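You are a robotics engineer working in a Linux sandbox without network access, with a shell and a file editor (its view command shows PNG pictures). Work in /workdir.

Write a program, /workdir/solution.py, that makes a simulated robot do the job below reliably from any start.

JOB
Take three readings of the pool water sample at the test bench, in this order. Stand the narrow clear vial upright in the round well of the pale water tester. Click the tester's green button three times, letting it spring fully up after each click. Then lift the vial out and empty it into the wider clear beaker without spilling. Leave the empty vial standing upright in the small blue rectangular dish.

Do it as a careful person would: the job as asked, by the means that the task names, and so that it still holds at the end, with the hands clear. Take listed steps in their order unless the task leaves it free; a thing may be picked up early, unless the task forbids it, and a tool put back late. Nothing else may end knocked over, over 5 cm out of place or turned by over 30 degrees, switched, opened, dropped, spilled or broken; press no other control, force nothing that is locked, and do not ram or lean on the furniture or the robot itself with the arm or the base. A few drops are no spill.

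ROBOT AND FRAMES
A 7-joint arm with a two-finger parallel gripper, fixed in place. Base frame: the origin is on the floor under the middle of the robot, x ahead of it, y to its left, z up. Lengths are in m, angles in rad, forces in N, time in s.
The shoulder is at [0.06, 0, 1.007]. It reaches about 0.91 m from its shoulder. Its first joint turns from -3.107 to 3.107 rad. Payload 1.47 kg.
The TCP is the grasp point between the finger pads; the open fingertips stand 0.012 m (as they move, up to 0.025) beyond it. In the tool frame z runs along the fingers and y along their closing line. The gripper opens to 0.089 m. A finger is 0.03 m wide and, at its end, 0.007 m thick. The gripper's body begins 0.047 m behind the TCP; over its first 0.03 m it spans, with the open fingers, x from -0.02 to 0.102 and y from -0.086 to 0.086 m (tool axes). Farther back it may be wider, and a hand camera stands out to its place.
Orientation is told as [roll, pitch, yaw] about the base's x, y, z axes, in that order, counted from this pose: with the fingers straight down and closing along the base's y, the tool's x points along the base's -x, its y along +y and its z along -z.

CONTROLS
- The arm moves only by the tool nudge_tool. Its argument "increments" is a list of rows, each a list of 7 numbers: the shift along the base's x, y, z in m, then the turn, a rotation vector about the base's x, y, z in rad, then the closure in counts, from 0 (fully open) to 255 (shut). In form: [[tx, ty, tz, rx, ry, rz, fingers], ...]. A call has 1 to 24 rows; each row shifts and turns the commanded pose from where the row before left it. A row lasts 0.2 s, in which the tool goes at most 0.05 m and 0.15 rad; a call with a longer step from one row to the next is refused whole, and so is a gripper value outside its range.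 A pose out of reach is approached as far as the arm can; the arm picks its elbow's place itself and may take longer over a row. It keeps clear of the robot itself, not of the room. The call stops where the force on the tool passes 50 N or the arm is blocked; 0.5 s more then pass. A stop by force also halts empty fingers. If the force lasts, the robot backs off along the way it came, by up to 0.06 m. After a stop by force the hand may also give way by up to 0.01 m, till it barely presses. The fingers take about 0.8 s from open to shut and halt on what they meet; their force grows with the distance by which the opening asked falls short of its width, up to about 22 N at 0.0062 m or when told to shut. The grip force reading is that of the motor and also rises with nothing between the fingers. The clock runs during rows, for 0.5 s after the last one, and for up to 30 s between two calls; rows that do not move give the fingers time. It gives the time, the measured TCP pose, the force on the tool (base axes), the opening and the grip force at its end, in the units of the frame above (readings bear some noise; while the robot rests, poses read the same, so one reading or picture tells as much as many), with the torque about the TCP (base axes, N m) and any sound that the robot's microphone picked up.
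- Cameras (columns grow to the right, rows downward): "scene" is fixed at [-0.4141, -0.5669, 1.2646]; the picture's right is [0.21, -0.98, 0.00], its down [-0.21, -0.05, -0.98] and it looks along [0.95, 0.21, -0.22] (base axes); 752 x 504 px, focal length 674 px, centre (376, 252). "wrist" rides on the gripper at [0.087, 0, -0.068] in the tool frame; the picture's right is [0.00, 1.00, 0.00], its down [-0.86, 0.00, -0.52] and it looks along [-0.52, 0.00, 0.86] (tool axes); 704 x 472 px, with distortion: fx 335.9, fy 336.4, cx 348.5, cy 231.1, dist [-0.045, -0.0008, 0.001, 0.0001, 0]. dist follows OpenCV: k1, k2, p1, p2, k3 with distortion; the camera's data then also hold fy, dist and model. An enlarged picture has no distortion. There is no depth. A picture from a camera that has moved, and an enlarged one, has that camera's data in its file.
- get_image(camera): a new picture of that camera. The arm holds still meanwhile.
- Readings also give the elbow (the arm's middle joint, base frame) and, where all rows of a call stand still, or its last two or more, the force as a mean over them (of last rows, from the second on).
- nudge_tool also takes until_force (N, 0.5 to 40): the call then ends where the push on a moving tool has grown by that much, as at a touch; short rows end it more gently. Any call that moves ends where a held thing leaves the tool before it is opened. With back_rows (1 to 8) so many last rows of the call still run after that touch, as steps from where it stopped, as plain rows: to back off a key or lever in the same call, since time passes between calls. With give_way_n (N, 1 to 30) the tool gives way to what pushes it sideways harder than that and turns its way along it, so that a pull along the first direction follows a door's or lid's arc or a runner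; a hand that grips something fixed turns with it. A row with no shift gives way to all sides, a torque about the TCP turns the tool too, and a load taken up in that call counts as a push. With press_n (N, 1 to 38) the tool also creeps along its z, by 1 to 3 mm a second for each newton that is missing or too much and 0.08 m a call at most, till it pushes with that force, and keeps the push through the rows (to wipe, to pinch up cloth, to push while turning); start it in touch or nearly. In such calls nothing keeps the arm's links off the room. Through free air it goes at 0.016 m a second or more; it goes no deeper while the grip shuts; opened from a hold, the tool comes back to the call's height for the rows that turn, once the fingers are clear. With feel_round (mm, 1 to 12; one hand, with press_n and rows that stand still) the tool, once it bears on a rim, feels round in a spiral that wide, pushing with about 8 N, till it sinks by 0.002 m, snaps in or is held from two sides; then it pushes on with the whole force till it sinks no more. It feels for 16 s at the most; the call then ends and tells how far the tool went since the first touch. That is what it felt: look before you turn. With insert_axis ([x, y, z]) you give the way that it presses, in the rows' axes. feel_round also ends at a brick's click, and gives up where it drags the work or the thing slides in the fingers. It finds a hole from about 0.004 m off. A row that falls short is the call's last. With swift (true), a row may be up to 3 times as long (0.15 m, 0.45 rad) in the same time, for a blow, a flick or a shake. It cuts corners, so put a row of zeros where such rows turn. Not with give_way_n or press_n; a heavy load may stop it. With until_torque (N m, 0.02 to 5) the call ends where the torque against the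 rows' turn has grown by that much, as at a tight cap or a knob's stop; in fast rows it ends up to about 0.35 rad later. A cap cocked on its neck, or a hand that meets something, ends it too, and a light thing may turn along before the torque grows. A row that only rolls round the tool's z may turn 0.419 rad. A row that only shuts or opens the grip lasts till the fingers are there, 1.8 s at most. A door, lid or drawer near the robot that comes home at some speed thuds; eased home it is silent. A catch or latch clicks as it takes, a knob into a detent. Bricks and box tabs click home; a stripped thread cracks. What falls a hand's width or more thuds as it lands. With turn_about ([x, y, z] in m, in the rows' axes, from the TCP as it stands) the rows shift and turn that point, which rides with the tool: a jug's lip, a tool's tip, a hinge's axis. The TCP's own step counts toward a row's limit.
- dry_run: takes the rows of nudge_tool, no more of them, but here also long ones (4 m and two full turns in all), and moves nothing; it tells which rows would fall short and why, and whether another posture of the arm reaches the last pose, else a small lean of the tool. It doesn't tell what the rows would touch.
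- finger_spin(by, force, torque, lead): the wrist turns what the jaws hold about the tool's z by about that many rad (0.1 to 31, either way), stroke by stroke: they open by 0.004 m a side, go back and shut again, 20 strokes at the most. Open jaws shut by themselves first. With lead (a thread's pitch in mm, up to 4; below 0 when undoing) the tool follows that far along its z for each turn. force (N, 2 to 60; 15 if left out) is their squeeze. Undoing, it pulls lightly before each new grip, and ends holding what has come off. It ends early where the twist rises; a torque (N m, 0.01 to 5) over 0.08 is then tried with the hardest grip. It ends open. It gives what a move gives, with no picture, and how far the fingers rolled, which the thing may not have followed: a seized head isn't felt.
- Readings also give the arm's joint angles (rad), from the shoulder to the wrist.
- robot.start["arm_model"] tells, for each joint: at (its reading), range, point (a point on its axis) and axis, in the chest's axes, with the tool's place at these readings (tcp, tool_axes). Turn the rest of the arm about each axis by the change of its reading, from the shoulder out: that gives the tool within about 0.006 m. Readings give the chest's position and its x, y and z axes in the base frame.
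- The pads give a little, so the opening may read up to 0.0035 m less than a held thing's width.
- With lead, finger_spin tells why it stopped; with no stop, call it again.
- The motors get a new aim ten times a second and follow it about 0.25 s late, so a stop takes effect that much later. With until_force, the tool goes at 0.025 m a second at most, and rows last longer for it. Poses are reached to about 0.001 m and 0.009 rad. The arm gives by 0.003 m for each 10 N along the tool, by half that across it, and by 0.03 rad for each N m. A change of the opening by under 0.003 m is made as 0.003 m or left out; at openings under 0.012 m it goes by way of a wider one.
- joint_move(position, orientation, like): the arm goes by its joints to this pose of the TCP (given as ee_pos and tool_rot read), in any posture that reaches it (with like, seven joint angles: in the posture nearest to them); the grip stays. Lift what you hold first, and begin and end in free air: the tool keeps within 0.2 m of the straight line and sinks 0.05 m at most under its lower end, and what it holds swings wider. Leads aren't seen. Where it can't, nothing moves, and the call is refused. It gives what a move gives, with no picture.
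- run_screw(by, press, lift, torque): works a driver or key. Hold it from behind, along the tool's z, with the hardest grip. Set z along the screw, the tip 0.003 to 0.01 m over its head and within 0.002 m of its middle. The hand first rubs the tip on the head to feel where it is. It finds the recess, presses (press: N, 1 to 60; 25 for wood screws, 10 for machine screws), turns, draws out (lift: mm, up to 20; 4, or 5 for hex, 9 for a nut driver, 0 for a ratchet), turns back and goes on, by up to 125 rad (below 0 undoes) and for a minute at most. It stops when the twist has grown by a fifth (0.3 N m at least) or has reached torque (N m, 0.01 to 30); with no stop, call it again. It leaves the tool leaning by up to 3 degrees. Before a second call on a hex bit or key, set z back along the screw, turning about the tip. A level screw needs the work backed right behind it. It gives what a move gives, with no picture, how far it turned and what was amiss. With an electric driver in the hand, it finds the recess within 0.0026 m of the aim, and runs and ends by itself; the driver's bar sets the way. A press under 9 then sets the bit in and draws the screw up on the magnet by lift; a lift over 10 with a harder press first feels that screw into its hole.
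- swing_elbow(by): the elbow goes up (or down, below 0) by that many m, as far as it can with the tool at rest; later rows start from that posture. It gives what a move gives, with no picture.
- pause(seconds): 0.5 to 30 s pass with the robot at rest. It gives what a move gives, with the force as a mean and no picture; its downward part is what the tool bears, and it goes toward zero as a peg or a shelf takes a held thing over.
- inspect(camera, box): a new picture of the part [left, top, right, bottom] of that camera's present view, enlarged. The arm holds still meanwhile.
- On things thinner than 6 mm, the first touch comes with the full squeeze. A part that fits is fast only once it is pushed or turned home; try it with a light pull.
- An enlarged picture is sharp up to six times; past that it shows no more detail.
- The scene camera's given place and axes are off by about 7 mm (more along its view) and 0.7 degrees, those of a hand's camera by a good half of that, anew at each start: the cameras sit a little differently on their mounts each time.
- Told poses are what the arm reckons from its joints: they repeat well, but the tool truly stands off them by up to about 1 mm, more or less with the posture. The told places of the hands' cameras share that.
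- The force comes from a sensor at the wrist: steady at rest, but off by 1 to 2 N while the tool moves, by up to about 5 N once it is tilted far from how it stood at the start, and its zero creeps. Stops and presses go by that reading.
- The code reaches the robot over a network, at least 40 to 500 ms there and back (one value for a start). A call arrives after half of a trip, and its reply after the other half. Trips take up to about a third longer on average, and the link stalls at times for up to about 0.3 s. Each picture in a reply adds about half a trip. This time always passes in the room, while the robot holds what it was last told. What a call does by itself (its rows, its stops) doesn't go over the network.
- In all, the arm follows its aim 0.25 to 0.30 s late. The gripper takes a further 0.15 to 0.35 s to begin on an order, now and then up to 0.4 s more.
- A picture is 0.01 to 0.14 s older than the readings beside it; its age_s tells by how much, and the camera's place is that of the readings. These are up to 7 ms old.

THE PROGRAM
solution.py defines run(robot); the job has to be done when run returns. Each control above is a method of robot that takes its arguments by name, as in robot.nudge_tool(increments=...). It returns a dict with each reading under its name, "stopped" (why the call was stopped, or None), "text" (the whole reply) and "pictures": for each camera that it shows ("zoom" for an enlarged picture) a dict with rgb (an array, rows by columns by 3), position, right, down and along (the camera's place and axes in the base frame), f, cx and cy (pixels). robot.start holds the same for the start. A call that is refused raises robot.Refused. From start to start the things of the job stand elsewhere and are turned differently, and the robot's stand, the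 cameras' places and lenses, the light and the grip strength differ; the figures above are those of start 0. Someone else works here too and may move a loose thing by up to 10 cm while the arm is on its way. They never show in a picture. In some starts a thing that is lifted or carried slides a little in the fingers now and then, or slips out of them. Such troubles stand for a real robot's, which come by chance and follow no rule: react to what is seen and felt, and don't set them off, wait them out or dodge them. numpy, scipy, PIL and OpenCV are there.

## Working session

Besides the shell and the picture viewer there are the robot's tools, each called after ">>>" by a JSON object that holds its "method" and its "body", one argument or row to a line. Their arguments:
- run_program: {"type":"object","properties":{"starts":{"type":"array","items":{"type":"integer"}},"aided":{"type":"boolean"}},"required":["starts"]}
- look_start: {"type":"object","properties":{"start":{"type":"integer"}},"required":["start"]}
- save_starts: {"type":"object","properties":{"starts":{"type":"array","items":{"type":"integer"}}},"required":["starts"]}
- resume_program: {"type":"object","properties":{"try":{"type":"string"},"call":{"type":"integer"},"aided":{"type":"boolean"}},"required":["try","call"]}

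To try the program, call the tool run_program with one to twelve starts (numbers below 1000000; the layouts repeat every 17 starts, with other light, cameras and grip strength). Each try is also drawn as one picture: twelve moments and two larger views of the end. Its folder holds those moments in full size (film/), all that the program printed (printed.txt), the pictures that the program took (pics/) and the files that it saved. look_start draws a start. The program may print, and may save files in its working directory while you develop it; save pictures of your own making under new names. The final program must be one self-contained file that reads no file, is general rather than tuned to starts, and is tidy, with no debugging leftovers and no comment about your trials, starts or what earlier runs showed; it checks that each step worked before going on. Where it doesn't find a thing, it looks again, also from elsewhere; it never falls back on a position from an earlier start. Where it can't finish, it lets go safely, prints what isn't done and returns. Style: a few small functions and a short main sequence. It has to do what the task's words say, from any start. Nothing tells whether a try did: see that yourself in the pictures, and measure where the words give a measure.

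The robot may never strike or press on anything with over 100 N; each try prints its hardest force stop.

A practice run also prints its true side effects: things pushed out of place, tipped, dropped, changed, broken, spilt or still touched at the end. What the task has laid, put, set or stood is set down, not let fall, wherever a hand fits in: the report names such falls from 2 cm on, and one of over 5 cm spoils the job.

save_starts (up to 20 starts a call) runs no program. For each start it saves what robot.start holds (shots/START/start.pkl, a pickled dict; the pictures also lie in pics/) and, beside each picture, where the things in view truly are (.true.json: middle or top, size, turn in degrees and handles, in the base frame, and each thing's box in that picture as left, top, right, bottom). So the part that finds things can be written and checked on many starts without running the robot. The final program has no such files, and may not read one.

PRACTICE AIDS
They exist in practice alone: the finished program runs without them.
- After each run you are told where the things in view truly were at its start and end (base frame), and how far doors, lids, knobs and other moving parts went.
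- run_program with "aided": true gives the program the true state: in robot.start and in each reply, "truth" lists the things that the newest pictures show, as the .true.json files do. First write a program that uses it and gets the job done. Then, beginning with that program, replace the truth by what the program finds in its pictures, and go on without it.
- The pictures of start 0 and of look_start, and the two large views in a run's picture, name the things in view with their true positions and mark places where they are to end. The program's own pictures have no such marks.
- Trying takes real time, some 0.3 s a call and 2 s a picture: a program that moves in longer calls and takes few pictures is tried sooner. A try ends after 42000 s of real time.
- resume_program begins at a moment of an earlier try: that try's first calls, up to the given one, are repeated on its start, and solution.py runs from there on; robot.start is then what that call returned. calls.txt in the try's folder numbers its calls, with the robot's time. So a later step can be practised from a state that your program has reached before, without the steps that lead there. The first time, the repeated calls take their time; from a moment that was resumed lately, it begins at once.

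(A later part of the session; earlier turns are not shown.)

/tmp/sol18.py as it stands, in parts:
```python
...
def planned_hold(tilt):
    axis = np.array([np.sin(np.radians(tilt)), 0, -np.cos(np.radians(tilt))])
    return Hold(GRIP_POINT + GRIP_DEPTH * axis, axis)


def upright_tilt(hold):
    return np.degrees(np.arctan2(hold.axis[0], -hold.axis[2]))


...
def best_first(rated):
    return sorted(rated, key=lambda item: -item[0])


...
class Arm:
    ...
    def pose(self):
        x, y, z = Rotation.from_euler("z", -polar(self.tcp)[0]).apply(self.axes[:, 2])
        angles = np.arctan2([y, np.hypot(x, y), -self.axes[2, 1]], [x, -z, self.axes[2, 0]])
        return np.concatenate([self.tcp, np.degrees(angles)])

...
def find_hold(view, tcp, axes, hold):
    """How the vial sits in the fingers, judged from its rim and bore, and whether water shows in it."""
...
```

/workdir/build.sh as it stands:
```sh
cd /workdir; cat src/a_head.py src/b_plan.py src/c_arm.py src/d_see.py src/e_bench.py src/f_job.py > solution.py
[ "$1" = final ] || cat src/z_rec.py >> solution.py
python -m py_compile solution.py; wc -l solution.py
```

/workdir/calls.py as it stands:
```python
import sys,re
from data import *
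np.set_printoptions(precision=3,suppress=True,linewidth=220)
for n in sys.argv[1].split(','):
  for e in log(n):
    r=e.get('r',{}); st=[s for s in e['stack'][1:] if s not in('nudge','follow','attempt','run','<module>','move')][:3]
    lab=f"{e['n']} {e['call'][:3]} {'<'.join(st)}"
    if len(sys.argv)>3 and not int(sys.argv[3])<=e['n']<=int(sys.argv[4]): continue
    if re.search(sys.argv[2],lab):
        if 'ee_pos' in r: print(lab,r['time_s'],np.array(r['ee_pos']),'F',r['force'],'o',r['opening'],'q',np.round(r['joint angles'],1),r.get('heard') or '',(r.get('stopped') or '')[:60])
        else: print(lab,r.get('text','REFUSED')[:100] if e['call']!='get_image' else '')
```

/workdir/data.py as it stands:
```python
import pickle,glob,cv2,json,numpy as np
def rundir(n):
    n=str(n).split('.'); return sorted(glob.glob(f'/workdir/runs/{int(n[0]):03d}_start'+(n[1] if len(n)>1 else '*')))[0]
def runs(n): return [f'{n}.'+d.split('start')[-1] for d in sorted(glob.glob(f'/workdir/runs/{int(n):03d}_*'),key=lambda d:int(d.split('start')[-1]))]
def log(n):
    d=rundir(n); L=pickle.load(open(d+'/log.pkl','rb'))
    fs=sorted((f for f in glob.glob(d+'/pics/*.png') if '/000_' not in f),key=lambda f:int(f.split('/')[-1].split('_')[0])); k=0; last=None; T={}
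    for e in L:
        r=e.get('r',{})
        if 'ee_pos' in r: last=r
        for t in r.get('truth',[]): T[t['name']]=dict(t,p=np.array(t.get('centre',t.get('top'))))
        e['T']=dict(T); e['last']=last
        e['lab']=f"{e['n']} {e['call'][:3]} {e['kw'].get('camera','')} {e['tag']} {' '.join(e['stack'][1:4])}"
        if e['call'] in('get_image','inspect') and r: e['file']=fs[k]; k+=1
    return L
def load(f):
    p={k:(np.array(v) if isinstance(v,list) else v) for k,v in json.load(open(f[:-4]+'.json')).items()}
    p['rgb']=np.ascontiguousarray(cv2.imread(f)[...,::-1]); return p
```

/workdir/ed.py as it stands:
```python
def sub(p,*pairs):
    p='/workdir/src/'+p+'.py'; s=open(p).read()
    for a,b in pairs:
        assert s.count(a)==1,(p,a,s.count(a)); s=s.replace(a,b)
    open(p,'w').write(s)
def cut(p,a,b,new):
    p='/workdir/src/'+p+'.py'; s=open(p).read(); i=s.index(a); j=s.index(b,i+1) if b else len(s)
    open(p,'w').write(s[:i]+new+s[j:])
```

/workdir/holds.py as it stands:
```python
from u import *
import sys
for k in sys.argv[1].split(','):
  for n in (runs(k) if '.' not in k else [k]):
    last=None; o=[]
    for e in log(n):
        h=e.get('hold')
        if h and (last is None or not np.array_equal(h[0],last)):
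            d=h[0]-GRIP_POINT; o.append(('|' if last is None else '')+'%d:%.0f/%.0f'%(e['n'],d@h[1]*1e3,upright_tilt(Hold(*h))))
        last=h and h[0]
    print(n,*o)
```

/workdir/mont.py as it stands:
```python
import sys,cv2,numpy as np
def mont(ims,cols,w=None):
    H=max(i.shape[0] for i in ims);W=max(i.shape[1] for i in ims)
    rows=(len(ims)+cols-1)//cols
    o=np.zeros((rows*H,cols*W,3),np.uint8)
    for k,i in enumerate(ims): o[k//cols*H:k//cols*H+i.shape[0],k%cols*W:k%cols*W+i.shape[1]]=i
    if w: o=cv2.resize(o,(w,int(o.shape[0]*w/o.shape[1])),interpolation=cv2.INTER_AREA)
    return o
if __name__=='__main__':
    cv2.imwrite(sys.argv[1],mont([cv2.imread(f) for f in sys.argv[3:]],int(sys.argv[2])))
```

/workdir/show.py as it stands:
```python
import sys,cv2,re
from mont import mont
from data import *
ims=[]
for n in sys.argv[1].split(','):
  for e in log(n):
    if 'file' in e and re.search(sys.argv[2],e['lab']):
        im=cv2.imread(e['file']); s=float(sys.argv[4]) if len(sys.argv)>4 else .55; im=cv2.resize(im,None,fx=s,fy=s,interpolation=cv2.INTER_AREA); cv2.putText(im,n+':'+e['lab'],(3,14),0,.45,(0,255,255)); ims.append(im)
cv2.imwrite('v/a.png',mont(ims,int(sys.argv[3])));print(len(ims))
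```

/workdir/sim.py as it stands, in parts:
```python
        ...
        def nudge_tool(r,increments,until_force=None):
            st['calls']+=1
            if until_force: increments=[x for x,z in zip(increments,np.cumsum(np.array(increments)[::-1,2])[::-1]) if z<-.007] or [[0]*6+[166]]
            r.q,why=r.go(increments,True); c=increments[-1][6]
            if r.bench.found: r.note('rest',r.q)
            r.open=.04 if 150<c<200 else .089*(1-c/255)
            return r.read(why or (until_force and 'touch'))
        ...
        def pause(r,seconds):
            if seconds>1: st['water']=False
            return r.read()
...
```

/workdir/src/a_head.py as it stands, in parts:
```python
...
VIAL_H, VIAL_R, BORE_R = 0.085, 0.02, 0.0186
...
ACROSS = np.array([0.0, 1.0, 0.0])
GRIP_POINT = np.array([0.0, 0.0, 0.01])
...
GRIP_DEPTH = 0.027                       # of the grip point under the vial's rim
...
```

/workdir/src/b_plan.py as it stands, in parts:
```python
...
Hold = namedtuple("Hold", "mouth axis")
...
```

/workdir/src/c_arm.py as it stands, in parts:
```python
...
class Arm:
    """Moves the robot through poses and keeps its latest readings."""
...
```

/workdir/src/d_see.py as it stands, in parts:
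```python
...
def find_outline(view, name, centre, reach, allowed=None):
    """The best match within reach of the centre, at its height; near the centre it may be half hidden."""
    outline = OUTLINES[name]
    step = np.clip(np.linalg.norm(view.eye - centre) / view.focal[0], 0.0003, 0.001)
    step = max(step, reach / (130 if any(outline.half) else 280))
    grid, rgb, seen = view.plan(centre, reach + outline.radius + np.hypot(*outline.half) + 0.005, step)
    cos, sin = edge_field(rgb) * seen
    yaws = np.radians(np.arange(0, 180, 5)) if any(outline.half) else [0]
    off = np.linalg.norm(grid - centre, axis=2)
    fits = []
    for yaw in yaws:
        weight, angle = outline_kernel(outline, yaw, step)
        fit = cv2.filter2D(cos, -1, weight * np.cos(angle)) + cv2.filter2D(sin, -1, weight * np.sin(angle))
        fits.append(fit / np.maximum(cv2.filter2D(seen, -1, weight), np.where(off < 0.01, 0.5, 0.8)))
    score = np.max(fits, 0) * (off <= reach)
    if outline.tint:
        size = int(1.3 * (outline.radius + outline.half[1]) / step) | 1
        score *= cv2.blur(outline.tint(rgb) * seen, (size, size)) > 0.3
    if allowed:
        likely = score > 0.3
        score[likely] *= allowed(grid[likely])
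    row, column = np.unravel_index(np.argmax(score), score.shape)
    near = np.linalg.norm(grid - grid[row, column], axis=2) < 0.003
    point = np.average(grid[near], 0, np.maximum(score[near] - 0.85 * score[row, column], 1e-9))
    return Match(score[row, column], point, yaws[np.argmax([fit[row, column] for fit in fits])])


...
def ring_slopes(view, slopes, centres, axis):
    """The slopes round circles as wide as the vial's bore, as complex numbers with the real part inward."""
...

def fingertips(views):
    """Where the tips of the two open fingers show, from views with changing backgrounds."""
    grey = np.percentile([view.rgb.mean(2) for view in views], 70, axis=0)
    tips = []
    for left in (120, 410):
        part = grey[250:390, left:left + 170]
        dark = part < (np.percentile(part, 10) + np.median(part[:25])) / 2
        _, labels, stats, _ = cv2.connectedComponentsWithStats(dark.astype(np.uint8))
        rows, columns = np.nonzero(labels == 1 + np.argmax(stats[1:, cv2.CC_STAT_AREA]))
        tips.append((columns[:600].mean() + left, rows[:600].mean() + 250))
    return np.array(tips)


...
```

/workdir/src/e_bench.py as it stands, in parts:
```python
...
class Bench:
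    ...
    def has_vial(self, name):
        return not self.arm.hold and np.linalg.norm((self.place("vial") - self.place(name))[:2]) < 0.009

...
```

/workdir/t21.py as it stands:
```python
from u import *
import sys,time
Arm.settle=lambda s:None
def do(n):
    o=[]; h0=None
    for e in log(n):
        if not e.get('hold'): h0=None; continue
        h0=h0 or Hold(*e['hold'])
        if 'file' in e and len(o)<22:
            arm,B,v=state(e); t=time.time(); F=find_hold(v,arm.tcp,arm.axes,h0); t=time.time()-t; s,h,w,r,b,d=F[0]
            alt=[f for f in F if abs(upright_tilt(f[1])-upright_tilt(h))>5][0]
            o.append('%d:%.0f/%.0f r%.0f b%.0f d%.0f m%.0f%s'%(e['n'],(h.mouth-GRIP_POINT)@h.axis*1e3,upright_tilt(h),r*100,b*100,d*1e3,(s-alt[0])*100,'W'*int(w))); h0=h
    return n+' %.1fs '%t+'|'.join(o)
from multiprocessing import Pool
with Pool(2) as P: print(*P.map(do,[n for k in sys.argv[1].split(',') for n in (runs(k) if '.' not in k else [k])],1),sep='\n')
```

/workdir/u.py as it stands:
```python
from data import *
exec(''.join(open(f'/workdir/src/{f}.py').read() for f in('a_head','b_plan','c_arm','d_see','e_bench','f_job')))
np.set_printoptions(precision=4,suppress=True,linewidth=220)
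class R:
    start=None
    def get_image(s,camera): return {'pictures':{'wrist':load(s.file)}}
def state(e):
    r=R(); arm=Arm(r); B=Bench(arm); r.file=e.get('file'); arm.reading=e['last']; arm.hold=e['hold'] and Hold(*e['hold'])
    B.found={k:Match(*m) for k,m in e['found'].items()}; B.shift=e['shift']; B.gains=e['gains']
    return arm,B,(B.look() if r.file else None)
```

View /workdir/v/a.png

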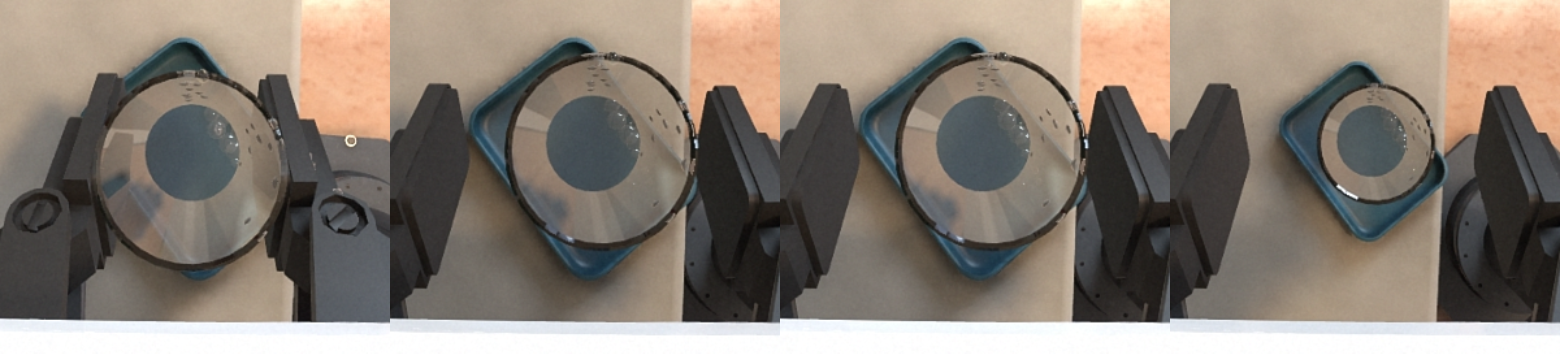

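```bash
cd /workdir && cat > solution.py <<'E'
def run(robot):
    def show(r): print(r['time_s'], r['ee_pos'], r['tool_rot'], r['opening'], r['force'], r.get('heard'))
    robot.get_image(camera='wrist')
    show(robot.nudge_tool(increments=[[0,0,0,0,0,0,129]]*4))
    robot.get_image(camera='wrist')
    show(robot.nudge_tool(increments=[[0,0,0,0,0,0,60]]*4))
    robot.get_image(camera='wrist')
    show(robot.nudge_tool(increments=[[0,0,z,0,0,0,60] for z in (.0025,.0067,.0095,.0109,.0109,.0095,.0067,.0025)]))
    robot.get_image(camera='wrist')
E
```

```text
(no output)
```

>>> {"method": "resume_program", "body": {
  "try": "018_start157",
  "call": 193
}}

```text
start 157: the program ran to its end; ended at 323 s after 7 calls; force stops 0; side effects: none; picture: runs/020_start157/film.png
truly, at the start (base frame, m): sample vial middle [0.215, 0.344, 0.923], turned -14.0 degrees; water tester's well top [0.619, 0.293, 0.895], turned -45.0 degrees; test button middle [0.541, 0.216, 0.925], slid to -0.0 (shut 0.0, open 0.004); pool sample beaker middle [0.654, 0.494, 0.925], turned -75.0 degrees; reagent dish middle [0.386, 0.116, 0.885], turned 178.0 degrees
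truly, at the end (base frame, m): sample vial middle [0.394, 0.12, 0.927], turned 35.0 degrees; water tester's well top [0.619, 0.293, 0.895], turned -45.0 degrees; test button middle [0.541, 0.216, 0.925], slid to -0.0 (shut 0.0, open 0.004); pool sample beaker middle [0.654, 0.494, 0.925], turned -75.0 degrees; reagent dish middle [0.386, 0.116, 0.885], turned 178.0 degrees; reagent drawer middle [0.542, 0.188, 0.744], slid to 0.0 (shut 0.0, open 0.361)
truly, parts that move: test button slides from 0 (shut) to 4 (open) mm: -0 at the start, -0 to -0 on the way, -0 at the end; reagent drawer slides from 0 (shut) to 361 (open) mm: 0 at the start, 0 to 0 on the way, 0 at the end
318.8 [0.3812, 0.1199, 0.9455] [0.002, 0.869, 2.419] 0.0439 [-0.1, -0.9, 0.3] None
320.9 [0.3812, 0.1199, 0.9455] [0.002, 0.869, 2.419] 0.0681 [0.0, -1.1, 0.2] None
323.2 [0.3807, 0.1199, 1.0046] [0.0, 0.869, 2.419] 0.0681 [-0.3, -0.8, 0.0] None
```

```bash
cd /workdir && cat > last4.py <<'E'
import glob,cv2
from mont import mont
fs=sorted(glob.glob(sorted(glob.glob('runs/*'))[-1]+'/pics/*wrist.png'))[-4:]
cv2.imwrite('v/a.png',mont([cv2.resize(cv2.imread(f)[200:472,200:500],None,fx=1.1,fy=1.1) for f in fs],4))
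E
python last4.py
```

```text
(no output)
```

View /workdir/v/a.png

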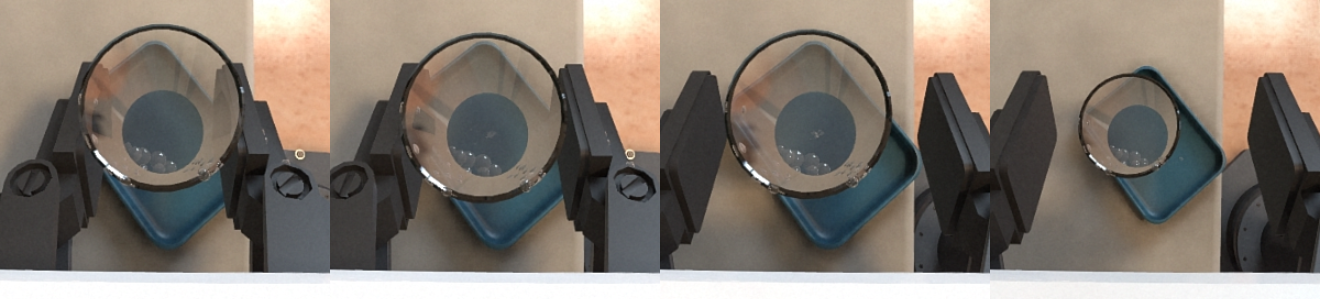

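```bash
cd /workdir && export OMP_NUM_THREADS=1 && cp /tmp/sol18.py solution.py && time python t21.py 16,17 | cut -c1-520
```

```text
multiprocessing.pool.RemoteTraceback: 
"""
Traceback (most recent call last):
  File "/workdir/t21.py", line 13, in do
    return n+' %.1fs '%t+'|'.join(o)
                       ^
UnboundLocalError: cannot access local variable 't' where it is not associated with a value
"""

The above exception was the direct cause of the following exception:

Traceback (most recent call last):
  File "/workdir/t21.py", line 15, in <module>
    with Pool(2) as P: print(*P.map(do,[n for k in sys.argv[1].split(',') for n in (runs(k) if '.' not in k else [k])],1),sep='\n')
                              ~~~~~^^^^^^^^^^^^^^^^^^^^^^^^^^^^^^^^^^^^^^^^^^^^^^^^^^^^^^^^^^^^^^^^^^^^^^^^^^^^^^^^^^^^^^
UnboundLocalError: cannot access local variable 't' where it is not associated with a value

real	1m57.884s
user	3m11.062s
sys	0m35.109s
```

```bash
cd /workdir && export OMP_NUM_THREADS=1 && cat > t21.py <<'E'
from u import *
import sys,time
Arm.settle=lambda s:None
def do(n):
    o=[]; h0=None
    for e in log(n):
        if not e.get('hold'): h0=None; continue
        if not h0: h0=Hold(*e['hold']); o.append('[%.0f]'%upright_tilt(h0))
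        if 'file' in e and len(o)<16:
            arm,B,v=state(e); F=find_hold(v,arm.tcp,arm.axes,h0); s,h,w,r,b,d=F[0]
            g=np.linalg.norm(h.mouth-GRIP_DEPTH*h.axis-GRIP_POINT)
            o.append('%s%d:%.0f/%.0f%s%s%s'%('E'*('empty_vial attempt' in e['lab'] and 'pick' not in e['lab'] and abs(arm.pose[5])<5),e['n'],g*1e3,upright_tilt(h),' r%.0f'%(r*100)*int(r<.5),' b%.0f'%(b*100)*int(b<.6),'W'*int(w))); h0=h
    return n+' '+' '.join(o)
from multiprocessing import Pool
with Pool(2) as P: print(*P.map(do,[n for k in sys.argv[1].split(',') for n in (runs(k) if '.' not in k else [k])],1),sep='\n')
E
time python t21.py 16,17,10
```

```text
multiprocessing.pool.RemoteTraceback: 
"""
Traceback (most recent call last):
  File "/workdir/t21.py", line 12, in do
    o.append('%s%d:%.0f/%.0f%s%s%s'%('E'*('empty_vial attempt' in e['lab'] and 'pick' not in e['lab'] and abs(arm.pose[5])<5),e['n'],g*1e3,upright_tilt(h),' r%.0f'%(r*100)*int(r<.5),' b%.0f'%(b*100)*int(b<.6),'W'*int(w))); h0=h
                                     ~~~^^~~~~~~~~~~~~~~~~~~~~~~~~~~~~~~~~~~~~~~~~~~~~~~~~~~~~~~~~~~~~~~~~~~~~~~~~~~~~~~~~~~~
TypeError: can't multiply sequence by non-int of type 'numpy.bool'
"""

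The above exception was the direct cause of the following exception:

Traceback (most recent call last):
  File "/workdir/t21.py", line 15, in <module>
    with Pool(2) as P: print(*P.map(do,[n for k in sys.argv[1].split(',') for n in (runs(k) if '.' not in k else [k])],1),sep='\n')
                              ~~~~~^^^^^^^^^^^^^^^^^^^^^^^^^^^^^^^^^^^^^^^^^^^^^^^^^^^^^^^^^^^^^^^^^^^^^^^^^^^^^^^^^^^^^^
TypeError: can't multiply sequence by non-int of type 'numpy.bool'

real	1m21.751s
user	2m12.124s
sys	0m25.893s
```

```bash
cd /workdir && export OMP_NUM_THREADS=1 && sed -i "s/'E'\*(/'E'*int(/" t21.py && python t21.py 16.153 && time python t21.py 16,17,10
```

```text
16.153 [45] 39:1/45W 43:1/45 47:1/45 [50] 81:3/50 86:2/48 E94:2/47 b37 98:2/48 b55 102:2/48 107:2/48
16.153 [45] 39:1/45W 43:1/45 47:1/45 [50] 81:3/50 86:2/48 E94:2/47 b37 98:2/48 b55 102:2/48 107:2/48
16.154 [30] 39:16/30 43:16/30 b58 [30] 61:0/30 b59 65:2/28W 69:2/27 74:1/30W 78:2/27 83:2/28 87:2/28 92:2/28W 96:2/28W 101:2/28 105:2/28 110:2/28
16.155 [30] 39:3/28 43:3/28W 47:3/28W [50] 81:2/50W 87:2/50 E95:2/50 b33 100:2/50 104:1/50 108:1/50
16.156 [30] 39:3/30 43:3/28 b59 47:3/30 52:3/30 56:3/30 61:4/28W 65:3/30W 70:4/28W 74:3/30W 79:3/30 84:3/30W 89:4/30 93:4/30W 98:4/30W 103:3/32
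16.157 [30] 39:41/36 43:40/34W [30] 61:2/30W 65:2/28 69:2/28W [50] 103:1/50W 108:1/50W E116:1/50 b39 121:1/50 125:1/50 129:1/50
16.158 [40] 39:1/40W 43:2/40W 47:2/42 [45] 81:1/45W 86:1/45W E94:1/45 98:2/45 b49 102:2/45 106:2/45
16.159 [45] 39:2/45W 43:2/45 47:2/45 [45] 81:2/45W 86:2/45 b59 90:2/45W 95:2/45 99:2/45W 104:2/45 b57 108:2/45W 113:2/45 117:2/45W 122:2/45 b57 126:2/45W
16.160 [40] 39:1/42 43:1/40W 47:1/42 [45] 81:1/45W 87:1/45 E95:0/45 b44 99:2/45 103:1/45 107:2/45
16.161 [30] 39:2/30 43:2/30W 47:3/28 52:2/32 56:3/28W [50] 90:2/50 95:2/50W E103:2/50 108:2/50 b57 112:2/50 116:2/50
17.154 [40] 43:1/40W 47:1/42 51:1/42 [45] 86:0/46 91:0/45W E99:0/45 b36 104:2/42 b54 109:2/44 113:2/44 117:2/44
17.156 [40] 43:2/40W 47:1/42 51:1/42 [50] 85:1/50W 90:1/50W E98:2/50 b36 103:2/50 107:2/50 111:2/50
17.159 [45] 44:2/45W 48:2/45W 52:2/45 [45] 86:2/45W 91:2/45 b56 E99:2/45 b40 103:2/45 b36 107:2/45 111:2/45
17.162 [40]
17.163 [40] 44:1/42W 48:1/42W 52:1/42 [45] 86:2/45W 91:2/45W E99:1/45 b47 104:2/45 b40 108:2/46 112:2/45
17.164 [40] 43:2/42W 47:1/38W 51:2/40 [50] 85:2/50W 90:1/48W E98:2/50 b45 102:7/62 b48 106:3/50 b45 110:3/50
17.165 [40] 43:2/40W 47:2/40 51:2/40 [50] 85:2/50 90:2/50 E98:1/50 b47 102:2/48 b23 106:2/48 110:2/48
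17.166 [40] 43:1/40W 47:1/42 51:2/42 [55] 85:1/54 90:2/55W E98:2/55 b54 102:2/55 106:2/55 110:2/55
17.167 [40] 43:2/40W 48:2/42 53:2/42 [50] 87:2/50W 93:2/50 E101:2/50 105:2/50 109:2/50 113:2/50
17.168 [40] 44:1/42W 48:1/42 52:1/42 [50] 86:0/50 92:0/48W E100:1/50 104:1/50 b55 108:1/50 112:1/50
17.169 [40] 43:2/40W 47:1/40W 52:2/40 [45] 86:2/45 91:2/44 E99:3/42 b55 103:6/36 b36 107:6/36 111:9/33 b50 [45] 129:1/45 133:1/45 b52 137:1/45 141:1/45
10.124 [40] 39:1/40W 43:0/40W 47:0/40W [50] 82:0/50 88:1/48W E96:1/48 b53 100:2/48 104:2/48 108:2/48
10.129 [40] 39:1/40W 43:2/42 48:2/42 [50] 82:2/50 87:2/50W E95:2/50 100:1/50 104:2/50 108:1/50
10.130 [40] 39:2/42W 43:2/42 47:1/42 [50] 81:2/50 86:2/50W E94:2/50 98:2/50 b60 102:2/50 106:2/50
10.131 [40] 39:1/42W 43:1/42 47:3/42 [50] 81:1/50 86:1/50 E94:0/50 98:1/50 b58 102:1/50 106:1/50
10.132 [40] 39:0/42W 43:0/42 47:1/42 [55] 81:1/55W 86:1/55 E94:1/55 b44 98:1/55 102:1/55 106:1/55
10.133 [40] 39:1/40W 43:2/40 47:2/40 [50] 82:1/50W 87:1/50W E95:1/50 99:1/50 103:1/50 107:1/50
10.134 [30] [40] 56:1/40W 60:3/40W 64:2/42 [50] 98:3/50W 103:2/48W E111:2/42 r47 b30 115:4/42 b42 119:4/42 123:4/42
10.135 [40] 39:2/40W 43:2/42 47:2/42 [50] 81:3/50 86:3/50W E94:1/50 b29 98:2/50 b45 102:2/50 106:3/50
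real	2m22.340s
user	3m51.442s
sys	0m44.456s
```

```bash
cd /workdir && export OMP_NUM_THREADS=1 && python - <<'E'
from ed import *
cut('d_see','    fits = []\n    for turn in np.arange(-27','def fingertips','''    fits = [(0.7, hold, False)]
    for turn in np.arange(-27, 19, 1.5):
        axis = planned_hold(upright_tilt(hold) + turn).axis
        rims = np.mean(ring_slopes(view, slopes, mouths, axis).real ** 3, 1)
        mouth = np.average(mouths, 0, np.maximum(rims - 0.9 * rims.max(), 1e-12))
        bores = np.mean(ring_slopes(view, slopes, mouth + inside @ [-axis, ACROSS], axis) ** 2, 1).real
        water = bores.max() > 0.7 and inside[np.argmax(bores), 0] < VIAL_H - 0.014
        score = rims.max() + max(bores.max(), 0.45) - 0.008 * abs(turn)
        fits.append((score, Hold(mouth, axis if abs(turn) > 2 else hold.axis), water))
    return best_first(fits)[0][1:]


''')
sub('e_bench',('[:2]) < 0.009','[:2]) < 0.012'))
E
cat > t21.py <<'E'
from u import *
import sys,time
Arm.settle=lambda s:None
def do(n):
    o=[]; h0=None
    for e in log(n):
        if not e.get('hold'): h0=None; continue
        if not h0: h0=Hold(*e['hold']); o.append('[%.0f]'%upright_tilt(h0))
        if 'file' in e and len(o)<26:
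            arm,B,v=state(e); h,w=find_hold(v,arm.tcp,arm.axes,h0)
            g=np.linalg.norm(h.mouth-GRIP_DEPTH*h.axis-GRIP_POINT)
            o.append('%d:%.0f/%.0f%s'%(e['n'],g*1e3,upright_tilt(h),'W'*int(w))); h0=h
    return n+' '+' '.join(o)
from multiprocessing import Pool
with Pool(2) as P: print(*P.map(do,[n for k in sys.argv[1].split(',') for n in (runs(k) if '.' not in k else [k])],1),sep='\n')
E
python t21.py 17.164,17.169,10.134,18; sh build.sh
```

```text
17.164 [40] 43:1/40W 47:2/40W 51:2/40 [50] 85:2/50W 90:2/50W 98:2/50 102:2/50 106:3/50 110:3/50
17.169 [40] 43:2/40W 47:1/40W 52:2/40 [45] 86:2/45 91:2/45 99:3/42 103:7/39 107:6/36 111:9/33 [45] 129:1/45 133:1/45 137:1/45 141:1/45
10.134 [30] [40] 56:1/40W 60:3/40W 64:2/40 [50] 98:3/50W 103:2/50W 111:4/50 115:6/50 119:4/42 123:4/42
18.124 [40] 45:0/40W 48:0/40W 51:1/40W 55:1/40W 59:1/40W [45] 93:1/45W 96:1/45W 99:0/45W 104:2/45W 112:3/42 117:3/42 129:8/42 142:8/42 155:10/42 169:14/42 182:14/42 199:18/45 204:18/45 209:18/45 214:18/45 219:18/45 224:18/45 229:18/45
18.134 [40] 43:18/40W 47:18/40W [40] 65:2/40W 68:3/40W 71:2/40W 75:1/40W 85:1/36W [50] 119:3/50 122:3/50 125:3/50 131:3/50W 139:5/56 143:4/56 147:2/50 151:3/50
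18.157 [40] 44:1/40W 47:0/40W 50:1/40W 54:1/40 59:0/40 [50] 93:1/50W 96:1/50W 99:1/50W 104:1/50W 112:3/47 117:4/47 121:3/44 125:4/44 [45] 145:2/45 148:2/45 151:19/26 155:20/23 [50] 174:0/50 177:1/50 180:0/50 185:0/50 189:1/50 [50]
18.162 [40] 44:2/40W 47:2/40W 51:2/40W 55:2/40 59:2/40 [45] 93:2/45 96:3/45 99:3/45 104:6/40W 111:6/40W 119:6/40 124:10/40 128:7/36 132:7/36
18.169 [40] 43:1/40W 46:1/40W 49:1/40W 53:1/40W 58:1/40W [45] 92:1/45 95:1/45 98:1/45 103:3/45 111:2/45 115:2/45 119:3/45 123:3/45
1001 solution.py
```

>>> {"method": "run_program", "body": {
  "starts": [124,157,169,162,134]
}}

```text
start 124: the program ran to its end; ended at 485 s after 368 calls; force stops 0; side effects: vial tipped; spilled 24 ml or g; something was spilt; picture: runs/021_start124/film.png
truly, at the start (base frame, m): sample vial middle [0.289, 0.79, 0.923], turned -11.0 degrees; water tester's well top [0.336, 0.576, 0.895], turned -45.0 degrees; test button middle [0.258, 0.498, 0.925], slid to -0.0 (shut 0.0, open 0.004); pool sample beaker middle [0.415, 0.646, 0.925], turned -34.0 degrees; reagent dish middle [0.622, 0.615, 0.885], turned -37.0 degrees
truly, at the end (base frame, m): sample vial middle [0.336, 0.817, 0.9], turned -57.0 degrees; water tester's well top [0.336, 0.576, 0.895], turned -45.0 degrees; test button middle [0.258, 0.498, 0.925], slid to -0.0 (shut 0.0, open 0.004); pool sample beaker middle [0.415, 0.646, 0.925], turned -34.0 degrees; reagent dish middle [0.622, 0.615, 0.885], turned -37.0 degrees
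truly, parts that move: test button slides from 0 (shut) to 4 (open) mm: -0 at the start, -0 to -0 on the way, -0 at the end; unions drawer slides from 0 (shut) to 121 (open) mm: 0 at the start, 0 to 0 on the way, 0 at the end; caps drawer slides from 0 (shut) to 121 (open) mm: 0 at the start, 0 to 0 on the way, 0 at the end; corks drawer slides from 0 (shut) to 121 (open) mm: 0 at the start, 0 to 0 on the way, 0 at the end; can press lever turns from 0 (shut) to 80 (open) degrees: -0 at the start, -0 to -0 on the way, -0 at the end; pins drawer slides from 0 (shut) to 121 (open) mm: 0 at the start, 0 to 0 on the way, 0 at the end
48 load_tester: the arm stopped: stopped in row 4: the held thing left the tool; the commande
84 load_tester: the vial is not where it should be
111 load_tester: the vial is not where it should be
162 load_tester: the vial is nowhere to be seen
213 load_tester: the vial is nowhere to be seen
264 load_tester: the vial is nowhere to be seen
315 load_tester: the vial is nowhere to be seen
366 load_tester: the vial is nowhere to be seen
368 Not done: load_tester, click, click, click, empty_vial, park_vial

start 157: the program ran to its end; ended at 226 s after 139 calls; force stops 0; side effects: none; picture: runs/021_start157/film.png
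truly, at the start (base frame, m): sample vial middle [0.215, 0.344, 0.923], turned -14.0 degrees; water tester's well top [0.619, 0.293, 0.895], turned -45.0 degrees; test button middle [0.541, 0.216, 0.925], slid to -0.0 (shut 0.0, open 0.004); pool sample beaker middle [0.654, 0.494, 0.925], turned -75.0 degrees; reagent dish middle [0.386, 0.116, 0.885], turned 178.0 degrees
truly, at the end (base frame, m): sample vial middle [0.388, 0.116, 0.927], turned -64.0 degrees; water tester's well top [0.619, 0.293, 0.895], turned -45.0 degrees; test button middle [0.541, 0.216, 0.925], slid to -0.0 (shut 0.0, open 0.004); pool sample beaker middle [0.654, 0.494, 0.925], turned -75.0 degrees; reagent dish middle [0.386, 0.116, 0.885], turned 178.0 degrees; unions drawer middle [0.648, 0.549, 1.264], slid to 0.0 (shut 0.0, open 0.121)
truly, parts that move: test button slides from 0 (shut) to 4 (open) mm: -0 at the start, -0 to 4 on the way, -0 at the end; unions drawer slides from 0 (shut) to 121 (open) mm: 0 at the start, 0 to 0 on the way, 0 at the end; reagent drawer slides from 0 (shut) to 361 (open) mm: 0 at the start, 0 to 0 on the way, 0 at the end; caps drawer slides from 0 (shut) to 121 (open) mm: 0 at the start, 0 to 0 on the way, 0 at the end; corks drawer slides from 0 (shut) to 121 (open) mm: 0 at the start, 0 to 0 on the way, 0 at the end; keys drawer slides from 0 (shut) to 121 (open) mm: 0 at the start, 0 to 0 on the way, 0 at the end; can press lever turns from 0 (shut) to 80 (open) degrees: -0 at the start, -0 to -0 on the way, -0 at the end
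104 empty_vial: the vial has shifted in the fingers
139 Done.

start 169: the program ran to its end; ended at 220 s after 130 calls; force stops 0; side effects: none; picture: runs/021_start169/film.png
truly, at the start (base frame, m): sample vial middle [0.143, 0.546, 0.923], turned 59.0 degrees; water tester's well top [0.336, 0.718, 0.895], turned -45.0 degrees; test button middle [0.258, 0.64, 0.925], slid to -0.0 (shut 0.0, open 0.004); pool sample beaker middle [0.089, 0.782, 0.925], turned 15.0 degrees; reagent dish middle [0.261, 0.484, 0.885], turned -123.0 degrees
truly, at the end (base frame, m): sample vial middle [0.267, 0.476, 0.927], turned 34.0 degrees; water tester's well top [0.336, 0.718, 0.895], turned -45.0 degrees; test button middle [0.258, 0.64, 0.925], slid to -0.0 (shut 0.0, open 0.004); pool sample beaker middle [0.089, 0.782, 0.925], turned 15.0 degrees; reagent dish middle [0.263, 0.483, 0.885], turned -123.0 degrees; golf trolley battery middle [0.558, 0.431, 0.945], turned -45.0 degrees
truly, parts that move: test button slides from 0 (shut) to 4 (open) mm: -0 at the start, -0 to 4 on the way, -0 at the end; reagent drawer slides from 0 (shut) to 361 (open) mm: 0 at the start, 0 to 0 on the way, 0 at the end; unions drawer slides from 0 (shut) to 121 (open) mm: 0 at the start, 0 to 0 on the way, 0 at the end; socket switch turns from -7 (shut) to 7 (open) degrees: -7 at the start, -7 to -7 on the way, -7 at the end; caps drawer slides from 0 (shut) to 121 (open) mm: 0 at the start, 0 to 0 on the way, 0 at the end
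130 Done.

start 162: the program ran to its end; ended at 213 s after 130 calls; force stops 0; side effects: none; picture: runs/021_start162/film.png
truly, at the start (base frame, m): sample vial middle [0.542, 0.114, 0.923], turned -5.0 degrees; water tester's well top [0.76, 0.223, 0.895], turned -45.0 degrees; test button middle [0.682, 0.145, 0.925], slid to -0.0 (shut 0.0, open 0.004); pool sample beaker middle [0.498, 0.213, 0.925], turned 31.0 degrees; reagent dish middle [0.8, -0.142, 0.885], turned 149.0 degrees
truly, at the end (base frame, m): sample vial middle [0.797, -0.142, 0.927], turned -71.0 degrees; water tester's well top [0.76, 0.223, 0.895], turned -45.0 degrees; test button middle [0.682, 0.145, 0.925], slid to -0.0 (shut 0.0, open 0.004); pool sample beaker middle [0.498, 0.213, 0.925], turned 31.0 degrees; reagent dish middle [0.8, -0.142, 0.885], turned 149.0 degrees
truly, parts that move: test button slides from 0 (shut) to 4 (open) mm: -0 at the start, -0 to 4 on the way, -0 at the end; caps drawer slides from 0 (shut) to 121 (open) mm: 0 at the start, 0 to 0 on the way, 0 at the end; keys drawer slides from 0 (shut) to 121 (open) mm: 0 at the start, 0 to 0 on the way, 0 at the end; can press lever turns from 0 (shut) to 80 (open) degrees: -0 at the start, -0 to -0 on the way, -0 at the end; hooks drawer slides from 0 (shut) to 121 (open) mm: 0 at the start, 0 to 0 on the way, 0 at the end; screws drawer slides from 0 (shut) to 121 (open) mm: 0 at the start, 0 to 0 on the way, 0 at the end; reagent drawer slides from 0 (shut) to 361 (open) mm: 0 at the start, 0 to 0 on the way, 0 at the end
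130 Done.

start 134: the program ran to its end; ended at 239 s after 132 calls; force stops 0; side effects: none; picture: runs/021_start134/film.png
truly, at the start (base frame, m): sample vial middle [0.426, 0.256, 0.923], turned 36.0 degrees; water tester's well top [0.595, 0.32, 0.895], turned -90.0 degrees; test button middle [0.485, 0.32, 0.925], slid to -0.0 (shut 0.0, open 0.004); pool sample beaker middle [0.357, 0.53, 0.925], turned 148.0 degrees; reagent dish middle [0.316, 0.182, 0.885], turned -116.0 degrees
truly, at the end (base frame, m): sample vial middle [0.316, 0.182, 0.927], turned 154.0 degrees; water tester's well top [0.595, 0.32, 0.895], turned -90.0 degrees; test button middle [0.485, 0.32, 0.925], slid to -0.0 (shut 0.0, open 0.004); pool sample beaker middle [0.357, 0.53, 0.925], turned 148.0 degrees; reagent dish middle [0.316, 0.182, 0.885], turned -116.0 degrees; golf trolley battery middle [0.519, -0.04, 0.945], turned -90.0 degrees; unions drawer middle [0.797, 0.48, 1.264], slid to 0.0 (shut 0.0, open 0.121)
truly, parts that move: test button slides from 0 (shut) to 4 (open) mm: -0 at the start, -0 to 4 on the way, -0 at the end; unions drawer slides from 0 (shut) to 121 (open) mm: 0 at the start, 0 to 0 on the way, 0 at the end; socket switch turns from -7 (shut) to 7 (open) degrees: -7 at the start, -7 to -7 on the way, -7 at the end; caps drawer slides from 0 (shut) to 121 (open) mm: 0 at the start, 0 to 0 on the way, 0 at the end; can press lever turns from 0 (shut) to 80 (open) degrees: -0 at the start, -0 to -0 on the way, -0 at the end
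132 Done.
```

```bash
cd /workdir && export OMP_NUM_THREADS=1 && python calls.py 21.124 'nud|get' 34 60; python holds.py 21.124; python - <<'E'
from u import *
L=log('21.124')
for i in (40,41,44,47,48):
    e=L[i-1]; print(i,e['r'].get('grip_force'),e['r']['text'].split('\n')[-1][:400], e['r'].get('heard'))
print(np.array(L[47]['kw']['increments']))
E
python show.py 21.124 '^(3[5-9]|4[0-9]|5[0-9]) ' 3 .6
```

```text
35 get pick_up<load_tester<_run_code 
36 nud pick_up<load_tester 58.5 [0.287 0.784 0.946] F [0.1, -0.3, 0.1] o 0.068 q [ 1.2  0.9  0.1  1.2 -0.1  0.4  0.1]  
38 get pick_up<load_tester<_run_code 
39 nud pick_up<load_tester 62.4 [0.286 0.785 0.946] F [0.2, -0.2, 0.2] o 0.068 q [ 1.2  0.9  0.1  1.1 -0.1  0.5  0.1]  
40 nud grip<pick_up<load_tester 64.4 [0.286 0.785 0.946] F [0.0, -0.3, -0.2] o 0.0479 q [ 1.2  0.9  0.1  1.1 -0.1  0.5  0.1]  
41 nud grip<pick_up<load_tester 66.5 [0.286 0.785 0.946] F [0.0, -0.2, 0.2] o 0.0405 q [ 1.2  0.9  0.1  1.1 -0.1  0.5  0.1]  
42 nud pick_up<load_tester 68.1 [0.287 0.784 0.966] F [0.1, -0.1, -0.7] o 0.0405 q [ 1.2  0.8  0.1  1.1 -0.1  0.5  0. ]  
44 get pick_up<load_tester<_run_code 
45 nud pick_up<load_tester 72.4 [0.286 0.784 0.986] F [0.2, -0.2, -0.9] o 0.0405 q [ 1.2  0.8  0.1  1.1 -0.1  0.5  0. ]  
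47 get pick_up<load_tester<_run_code 
48 nud pick_up<load_tester 76.9 [0.287 0.785 1.006] F [0.0, 0.0, -0.1] o 0.0309 q [ 1.2  0.8  0.1  1.  -0.1  0.6  0. ]  stopped in row 4: the held thing left the tool; the commande
49 nud grip<recover<_run_code 79.1 [0.287 0.785 1.006] F [0.2, -0.1, 0.0] o 0.068 q [ 1.2  0.8  0.1  1.  -0.1  0.6  0. ]  
50 nud recover<_run_code<_run_module_as_main 80.8 [0.287 0.785 1.03 ] F [0.1, 0.0, -0.1] o 0.068 q [ 1.3  0.8  0.1  1.  -0.1  0.7  0.1]  
52 get place<has_vial<load_tester 
54 nud start_plan<look_at<place 85.9 [0.3   0.607 1.068] F [0.1, -0.2, 0.1] o 0.068 q [ 1.1  0.1  0.1  2.  -0.   0.3  0. ]  
56 get look_at<place<has_vial 
58 nud start_plan<look_at<place 90.6 [0.208 0.545 1.11 ] F [0.3, 0.2, 0.1] o 0.068 q [ 1.1 -0.   0.2  1.8  0.   0.9 -0. ]  
60 get look_at<place<has_vial 
21.124 |42:27/40 45:26/40 48:26/40
40 0.1 chest axes: [[1.0, 0.0, 0.0], [0.0, 1.0, 0.0], [0.0, 0.0, 1.0]] None
41 19.5 chest axes: [[1.0, 0.0, 0.0], [0.0, 1.0, 0.0], [0.0, 0.0, 1.0]] None
44 None taken None
47 None taken None
48 0.1 stopped in row 4: the held thing left the tool; the commanded pose is now the measured one None
[[ -0.       0.0001   0.0031  -0.0006  -0.0001  -0.0002 166.    ]
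 [ -0.       0.0002   0.0069  -0.0014  -0.0001  -0.0004 166.    ]
 [ -0.       0.0002   0.0069  -0.0014  -0.0001  -0.0004 166.    ]
 [ -0.       0.0001   0.0031  -0.0006  -0.0001  -0.0002 166.    ]]
6
```

View /workdir/v/a.png

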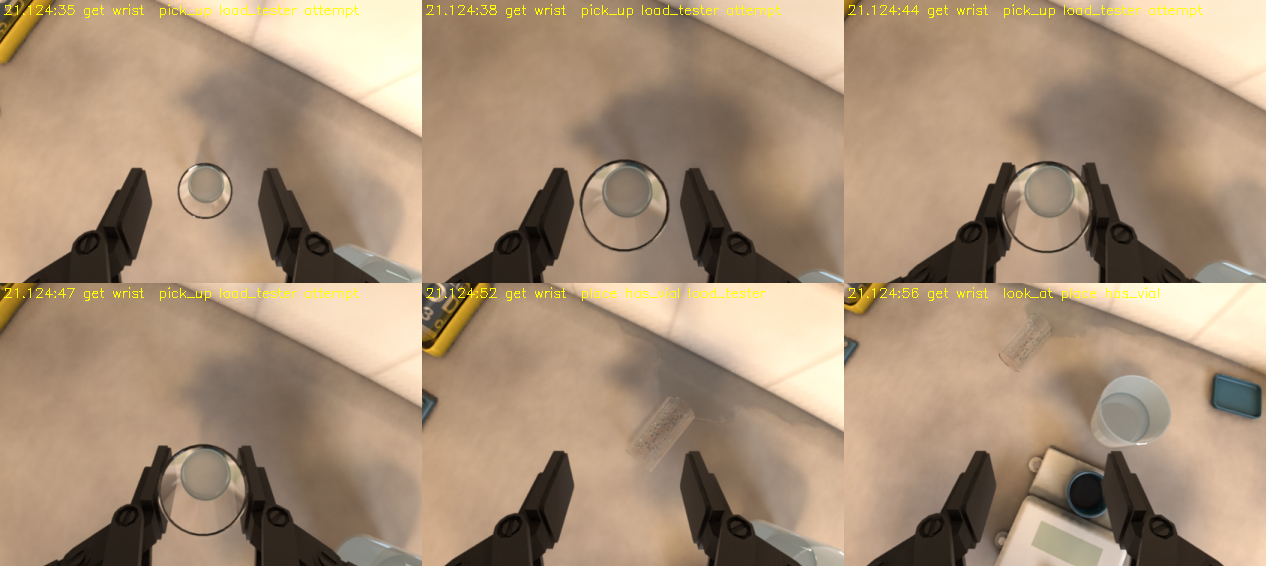

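```bash
cd /workdir && export OMP_NUM_THREADS=1 && cat > t23.py <<'E'
from u import *
import sys,time
Arm.settle=lambda s:None
def do(n):
    o=[]; h0=None
    try: L=log(n)
    except Exception: return n
    for e in L:
        if 'left the tool' in str(e.get('r',{}).get('stopped')): o.append('LOST%d z%.3f'%(e['n'],e['r']['ee_pos'][2]))
        if not e.get('hold'): h0=None; continue
        if not h0: h0=Hold(*e['hold']); o.append('[%.0f o%.1f]'%(upright_tilt(h0),e['last']['opening']*1e3)); k=0
        if 'file' in e and k<7:
            arm,B,v=state(e); h,w=find_hold(v,arm.tcp,arm.axes,h0); k+=1
            d=(h.mouth-GRIP_DEPTH*h.axis)-(h0.mouth-GRIP_DEPTH*h0.axis); t=upright_tilt(h)-upright_tilt(h0)
            if np.linalg.norm(d)>.0035 or abs(t)>2: o.append('%d#%d:dn%.0f fw%.0f t%.0f'%(e['n'],k,-d@h0.axis*1e3,d@np.cross(h0.axis,ACROSS)*1e3,t))
            h0=h
    return n+' '+' '.join(o)
from multiprocessing import Pool
with Pool(2) as P: print(*P.map(do,[n for k in sys.argv[1].split(',') for n in (runs(k) if '.' not in k else [k])],1),sep='\n')
E
python t23.py 21.124 && time python t23.py 8,10,12,16,17,18,21
```

```text
21.124 [40 o40.5] LOST48 z1.006
8.119 [45 o40.0] [50 o40.0]
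8.120 [40 o40.1] [50 o39.4] 82#4:dn36 fw-3 t0 85#5:dn-8 fw4 t8 93#6:dn-8 fw-6 t-10 96#7:dn-18 fw2 t3
8.121 [40 o38.4] [50 o38.4] 82#4:dn0 fw-4 t0 85#5:dn0 fw1 t-3
8.123 [40 o40.3] [60 o38.7] 71#2:dn1 fw-0 t-3
8.124 [40 o40.5] [50 o40.5] 67#1:dn23 fw0 t0 LOST69 z1.084
8.125 [45 o40.3] [50 o40.0]
8.127 [40 o38.7] [60 o40.5] 67#1:dn-1 fw1 t-3 85#5:dn-1 fw-2 t4
8.128 [40 o39.7] [50 o39.0]
10.124 [40 o40.5] [50 o40.1]
10.129 [40 o40.4] [50 o40.0]
10.130 [40 o38.8] [50 o38.8]
10.131 [40 o38.9] [50 o40.5]
10.132 [40 o39.1] [55 o38.9]
10.133 [40 o40.0] [50 o40.0]
10.134 LOST37 z1.007 [30 o26.8] [40 o40.5] [50 o38.5] 119#5:dn-2 fw3 t-8
10.135 [40 o40.5] [50 o38.8] 98#4:dn-5 fw-6 t15 102#5:dn2 fw7 t-15
12.136 [45 o40.5] [50 o40.5] [50 o40.1]
12.138 [40 o40.3] [40 o40.3] LOST107 z1.020 [50 o28.8] [50 o40.3] 135#1:dn38 fw-13 t0
12.140 [40 o39.1] [55 o38.8] 97#2:dn2 fw-0 t-3 [50 o38.4] 155#2:dn2 fw-1 t-3 [60 o39.1] [50 o38.8] 265#1:dn19 fw-1 t0 [50 o38.4] 292#2:dn-0 fw1 t-3
12.142 [45 o40.3] [50 o39.9] [50 o40.3] 139#6:dn-0 fw1 t-3 143#7:dn-1 fw-1 t3
12.148 [40 o38.9] [50 o38.9] [50 o38.9]
12.149 [40 o39.3] [55 o38.5] 92#1:dn0 fw-1 t-3 [60 o40.0] [45 o39.5]
16.153 [45 o40.0] [50 o38.7] 86#2:dn4 fw-3 t0 94#3:dn-0 fw1 t-3
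16.154 [30 o39.6] 39#1:dn16 fw-1 t0 [30 o39.6] 78#5:dn-1 fw2 t-3
16.155 [30 o38.9] [50 o38.4]
16.156 [30 o39.1]
16.157 [30 o40.0] 39#1:dn41 fw-7 t6 [30 o39.3] [50 o38.7] 116#3:dn-0 fw2 t-4 121#4:dn-0 fw-2 t4
16.158 [40 o40.6] [45 o38.2]
16.159 [45 o40.3] [45 o40.3]
16.160 [40 o39.7] [45 o40.3]
16.161 [30 o38.9] [50 o38.4]
17.154 [40 o39.9] [45 o38.3] 104#4:dn1 fw-5 t6 113#6:dn-1 fw3 t-8
17.156 [40 o40.3] [50 o39.1]
17.159 [45 o40.3] [45 o40.3]
17.162 LOST41 z1.006 [40 o28.8]
17.163 [40 o40.5] [45 o40.0] 99#3:dn-0 fw1 t-3 108#5:dn0 fw-2 t4
17.164 [40 o39.3] [50 o40.3]
17.165 [40 o38.9] [50 o40.5]
17.166 [40 o40.6] [55 o38.6]
17.167 [40 o39.9] [50 o39.3]
17.168 [40 o38.9] [50 o40.4]
17.169 [40 o40.3] [45 o40.1] 99#3:dn1 fw-2 t-3 103#4:dn0 fw-5 t-3 107#5:dn-0 fw1 t-3 111#6:dn-0 fw-3 t-3 [45 o38.9]
18.124 [40 o40.5] [45 o38.8] 112#5:dn1 fw-1 t-3 129#7:dn2 fw-5 t0
18.134 [40 o39.2] 43#1:dn18 fw4 t0 [40 o38.7] 85#5:dn1 fw-0 t-4 [50 o40.0] 139#5:dn0 fw-3 t6 147#7:dn1 fw2 t-6
18.157 [40 o40.3] [50 o39.3] 112#5:dn-2 fw-1 t-3 121#7:dn2 fw-2 t-3 [45 o38.5] 151#3:dn19 fw-1 t-20 155#4:dn0 fw-1 t-3 [50 o39.5] [50 o40.3]
18.162 [40 o39.6] [45 o39.6] 104#4:dn6 fw-6 t-4 124#7:dn2 fw-3 t0
18.169 [40 o40.3] [45 o40.3]
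21.124 [40 o40.5] LOST48 z1.006
21.134 [40 o38.5] [50 o40.5] 116#6:dn0 fw0 t-3 120#7:dn0 fw-2 t3
21.157 [40 o40.3] [50 o38.7] 103#4:dn4 fw-1 t-4
21.162 [40 o39.2] [45 o40.0] 114#6:dn0 fw1 t-3
21.169 [40 o40.3] [45 o40.3] 114#6:dn-0 fw2 t-4 118#7:dn0 fw-1 t3
real	4m48.260s
user	7m48.821s
sys	1m36.348s
```

```bash
cd /workdir && cp solution.py /tmp/sol21.py && cat > solution.py <<'E'
def run(robot):
    def show(r): print(r['time_s'], r['ee_pos'], r['opening'], r['force'], r.get('heard'), r['stopped'])
    show(robot.nudge_tool(increments=[[0,0,z,0,0,0,166] for z in (.0031,.0069,.0069,.0031)]))
    robot.get_image(camera='wrist')
    show(robot.pause(seconds=1))
    robot.get_image(camera='wrist')
E
```

```text
(no output)
```

>>> {"method": "resume_program", "body": {
  "try": "021_start124",
  "call": 47
}}

```text
start 124: the program ran to its end; ended at 79 s after 4 calls; force stops 0; side effects: none; picture: runs/022_start124/film.png
truly, at the start (base frame, m): sample vial middle [0.289, 0.79, 0.923], turned -11.0 degrees; water tester's well top [0.336, 0.576, 0.895], turned -45.0 degrees; test button middle [0.258, 0.498, 0.925], slid to -0.0 (shut 0.0, open 0.004); pool sample beaker middle [0.415, 0.646, 0.925], turned -34.0 degrees; reagent dish middle [0.622, 0.615, 0.885], turned -37.0 degrees
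truly, at the end (base frame, m): sample vial middle [0.278, 0.792, 0.923], turned -50.0 degrees; water tester's well top [0.336, 0.576, 0.895], turned -45.0 degrees; test button middle [0.258, 0.498, 0.925], slid to -0.0 (shut 0.0, open 0.004); pool sample beaker middle [0.415, 0.646, 0.925], turned -34.0 degrees; reagent dish middle [0.622, 0.615, 0.885], turned -37.0 degrees; unions drawer middle [0.366, 0.832, 1.264], slid to 0.0 (shut 0.0, open 0.121); corks drawer middle [0.253, 0.945, 1.264], slid to 0.0 (shut 0.0, open 0.121); caps drawer middle [0.366, 0.832, 1.364], slid to 0.0 (shut 0.0, open 0.121); empty drink can middle [0.089, 1.085, 0.917], turned 45.0 degrees; can press lever middle [-0.043, 0.961, 1.072], turned to -0.0 degrees (shut 0.0, open 80.0); pins drawer middle [0.139, 1.058, 1.264], slid to 0.0 (shut 0.0, open 0.121); empty drink can middle [0.042, 1.132, 0.917], turned 45.0 degrees
truly, parts that move: test button slides from 0 (shut) to 4 (open) mm: -0 at the start, -0 to -0 on the way, -0 at the end; unions drawer slides from 0 (shut) to 121 (open) mm: 0 at the start, 0 to 0 on the way, 0 at the end; caps drawer slides from 0 (shut) to 121 (open) mm: 0 at the start, 0 to 0 on the way, 0 at the end; corks drawer slides from 0 (shut) to 121 (open) mm: 0 at the start, 0 to 0 on the way, 0 at the end; can press lever turns from 0 (shut) to 80 (open) degrees: -0 at the start, -0 to -0 on the way, -0 at the end; pins drawer slides from 0 (shut) to 121 (open) mm: 0 at the start, 0 to 0 on the way, 0 at the end
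76.0 [0.2868, 0.7844, 1.0061] 0.0309 [-0.1, -0.1, -0.2] None stopped in row 4: the held thing left the tool; the commanded pose is now the measured one
78.2 [0.2868, 0.7844, 1.006] 0.0309 [0.0, 0.1, 0.0] None None
```

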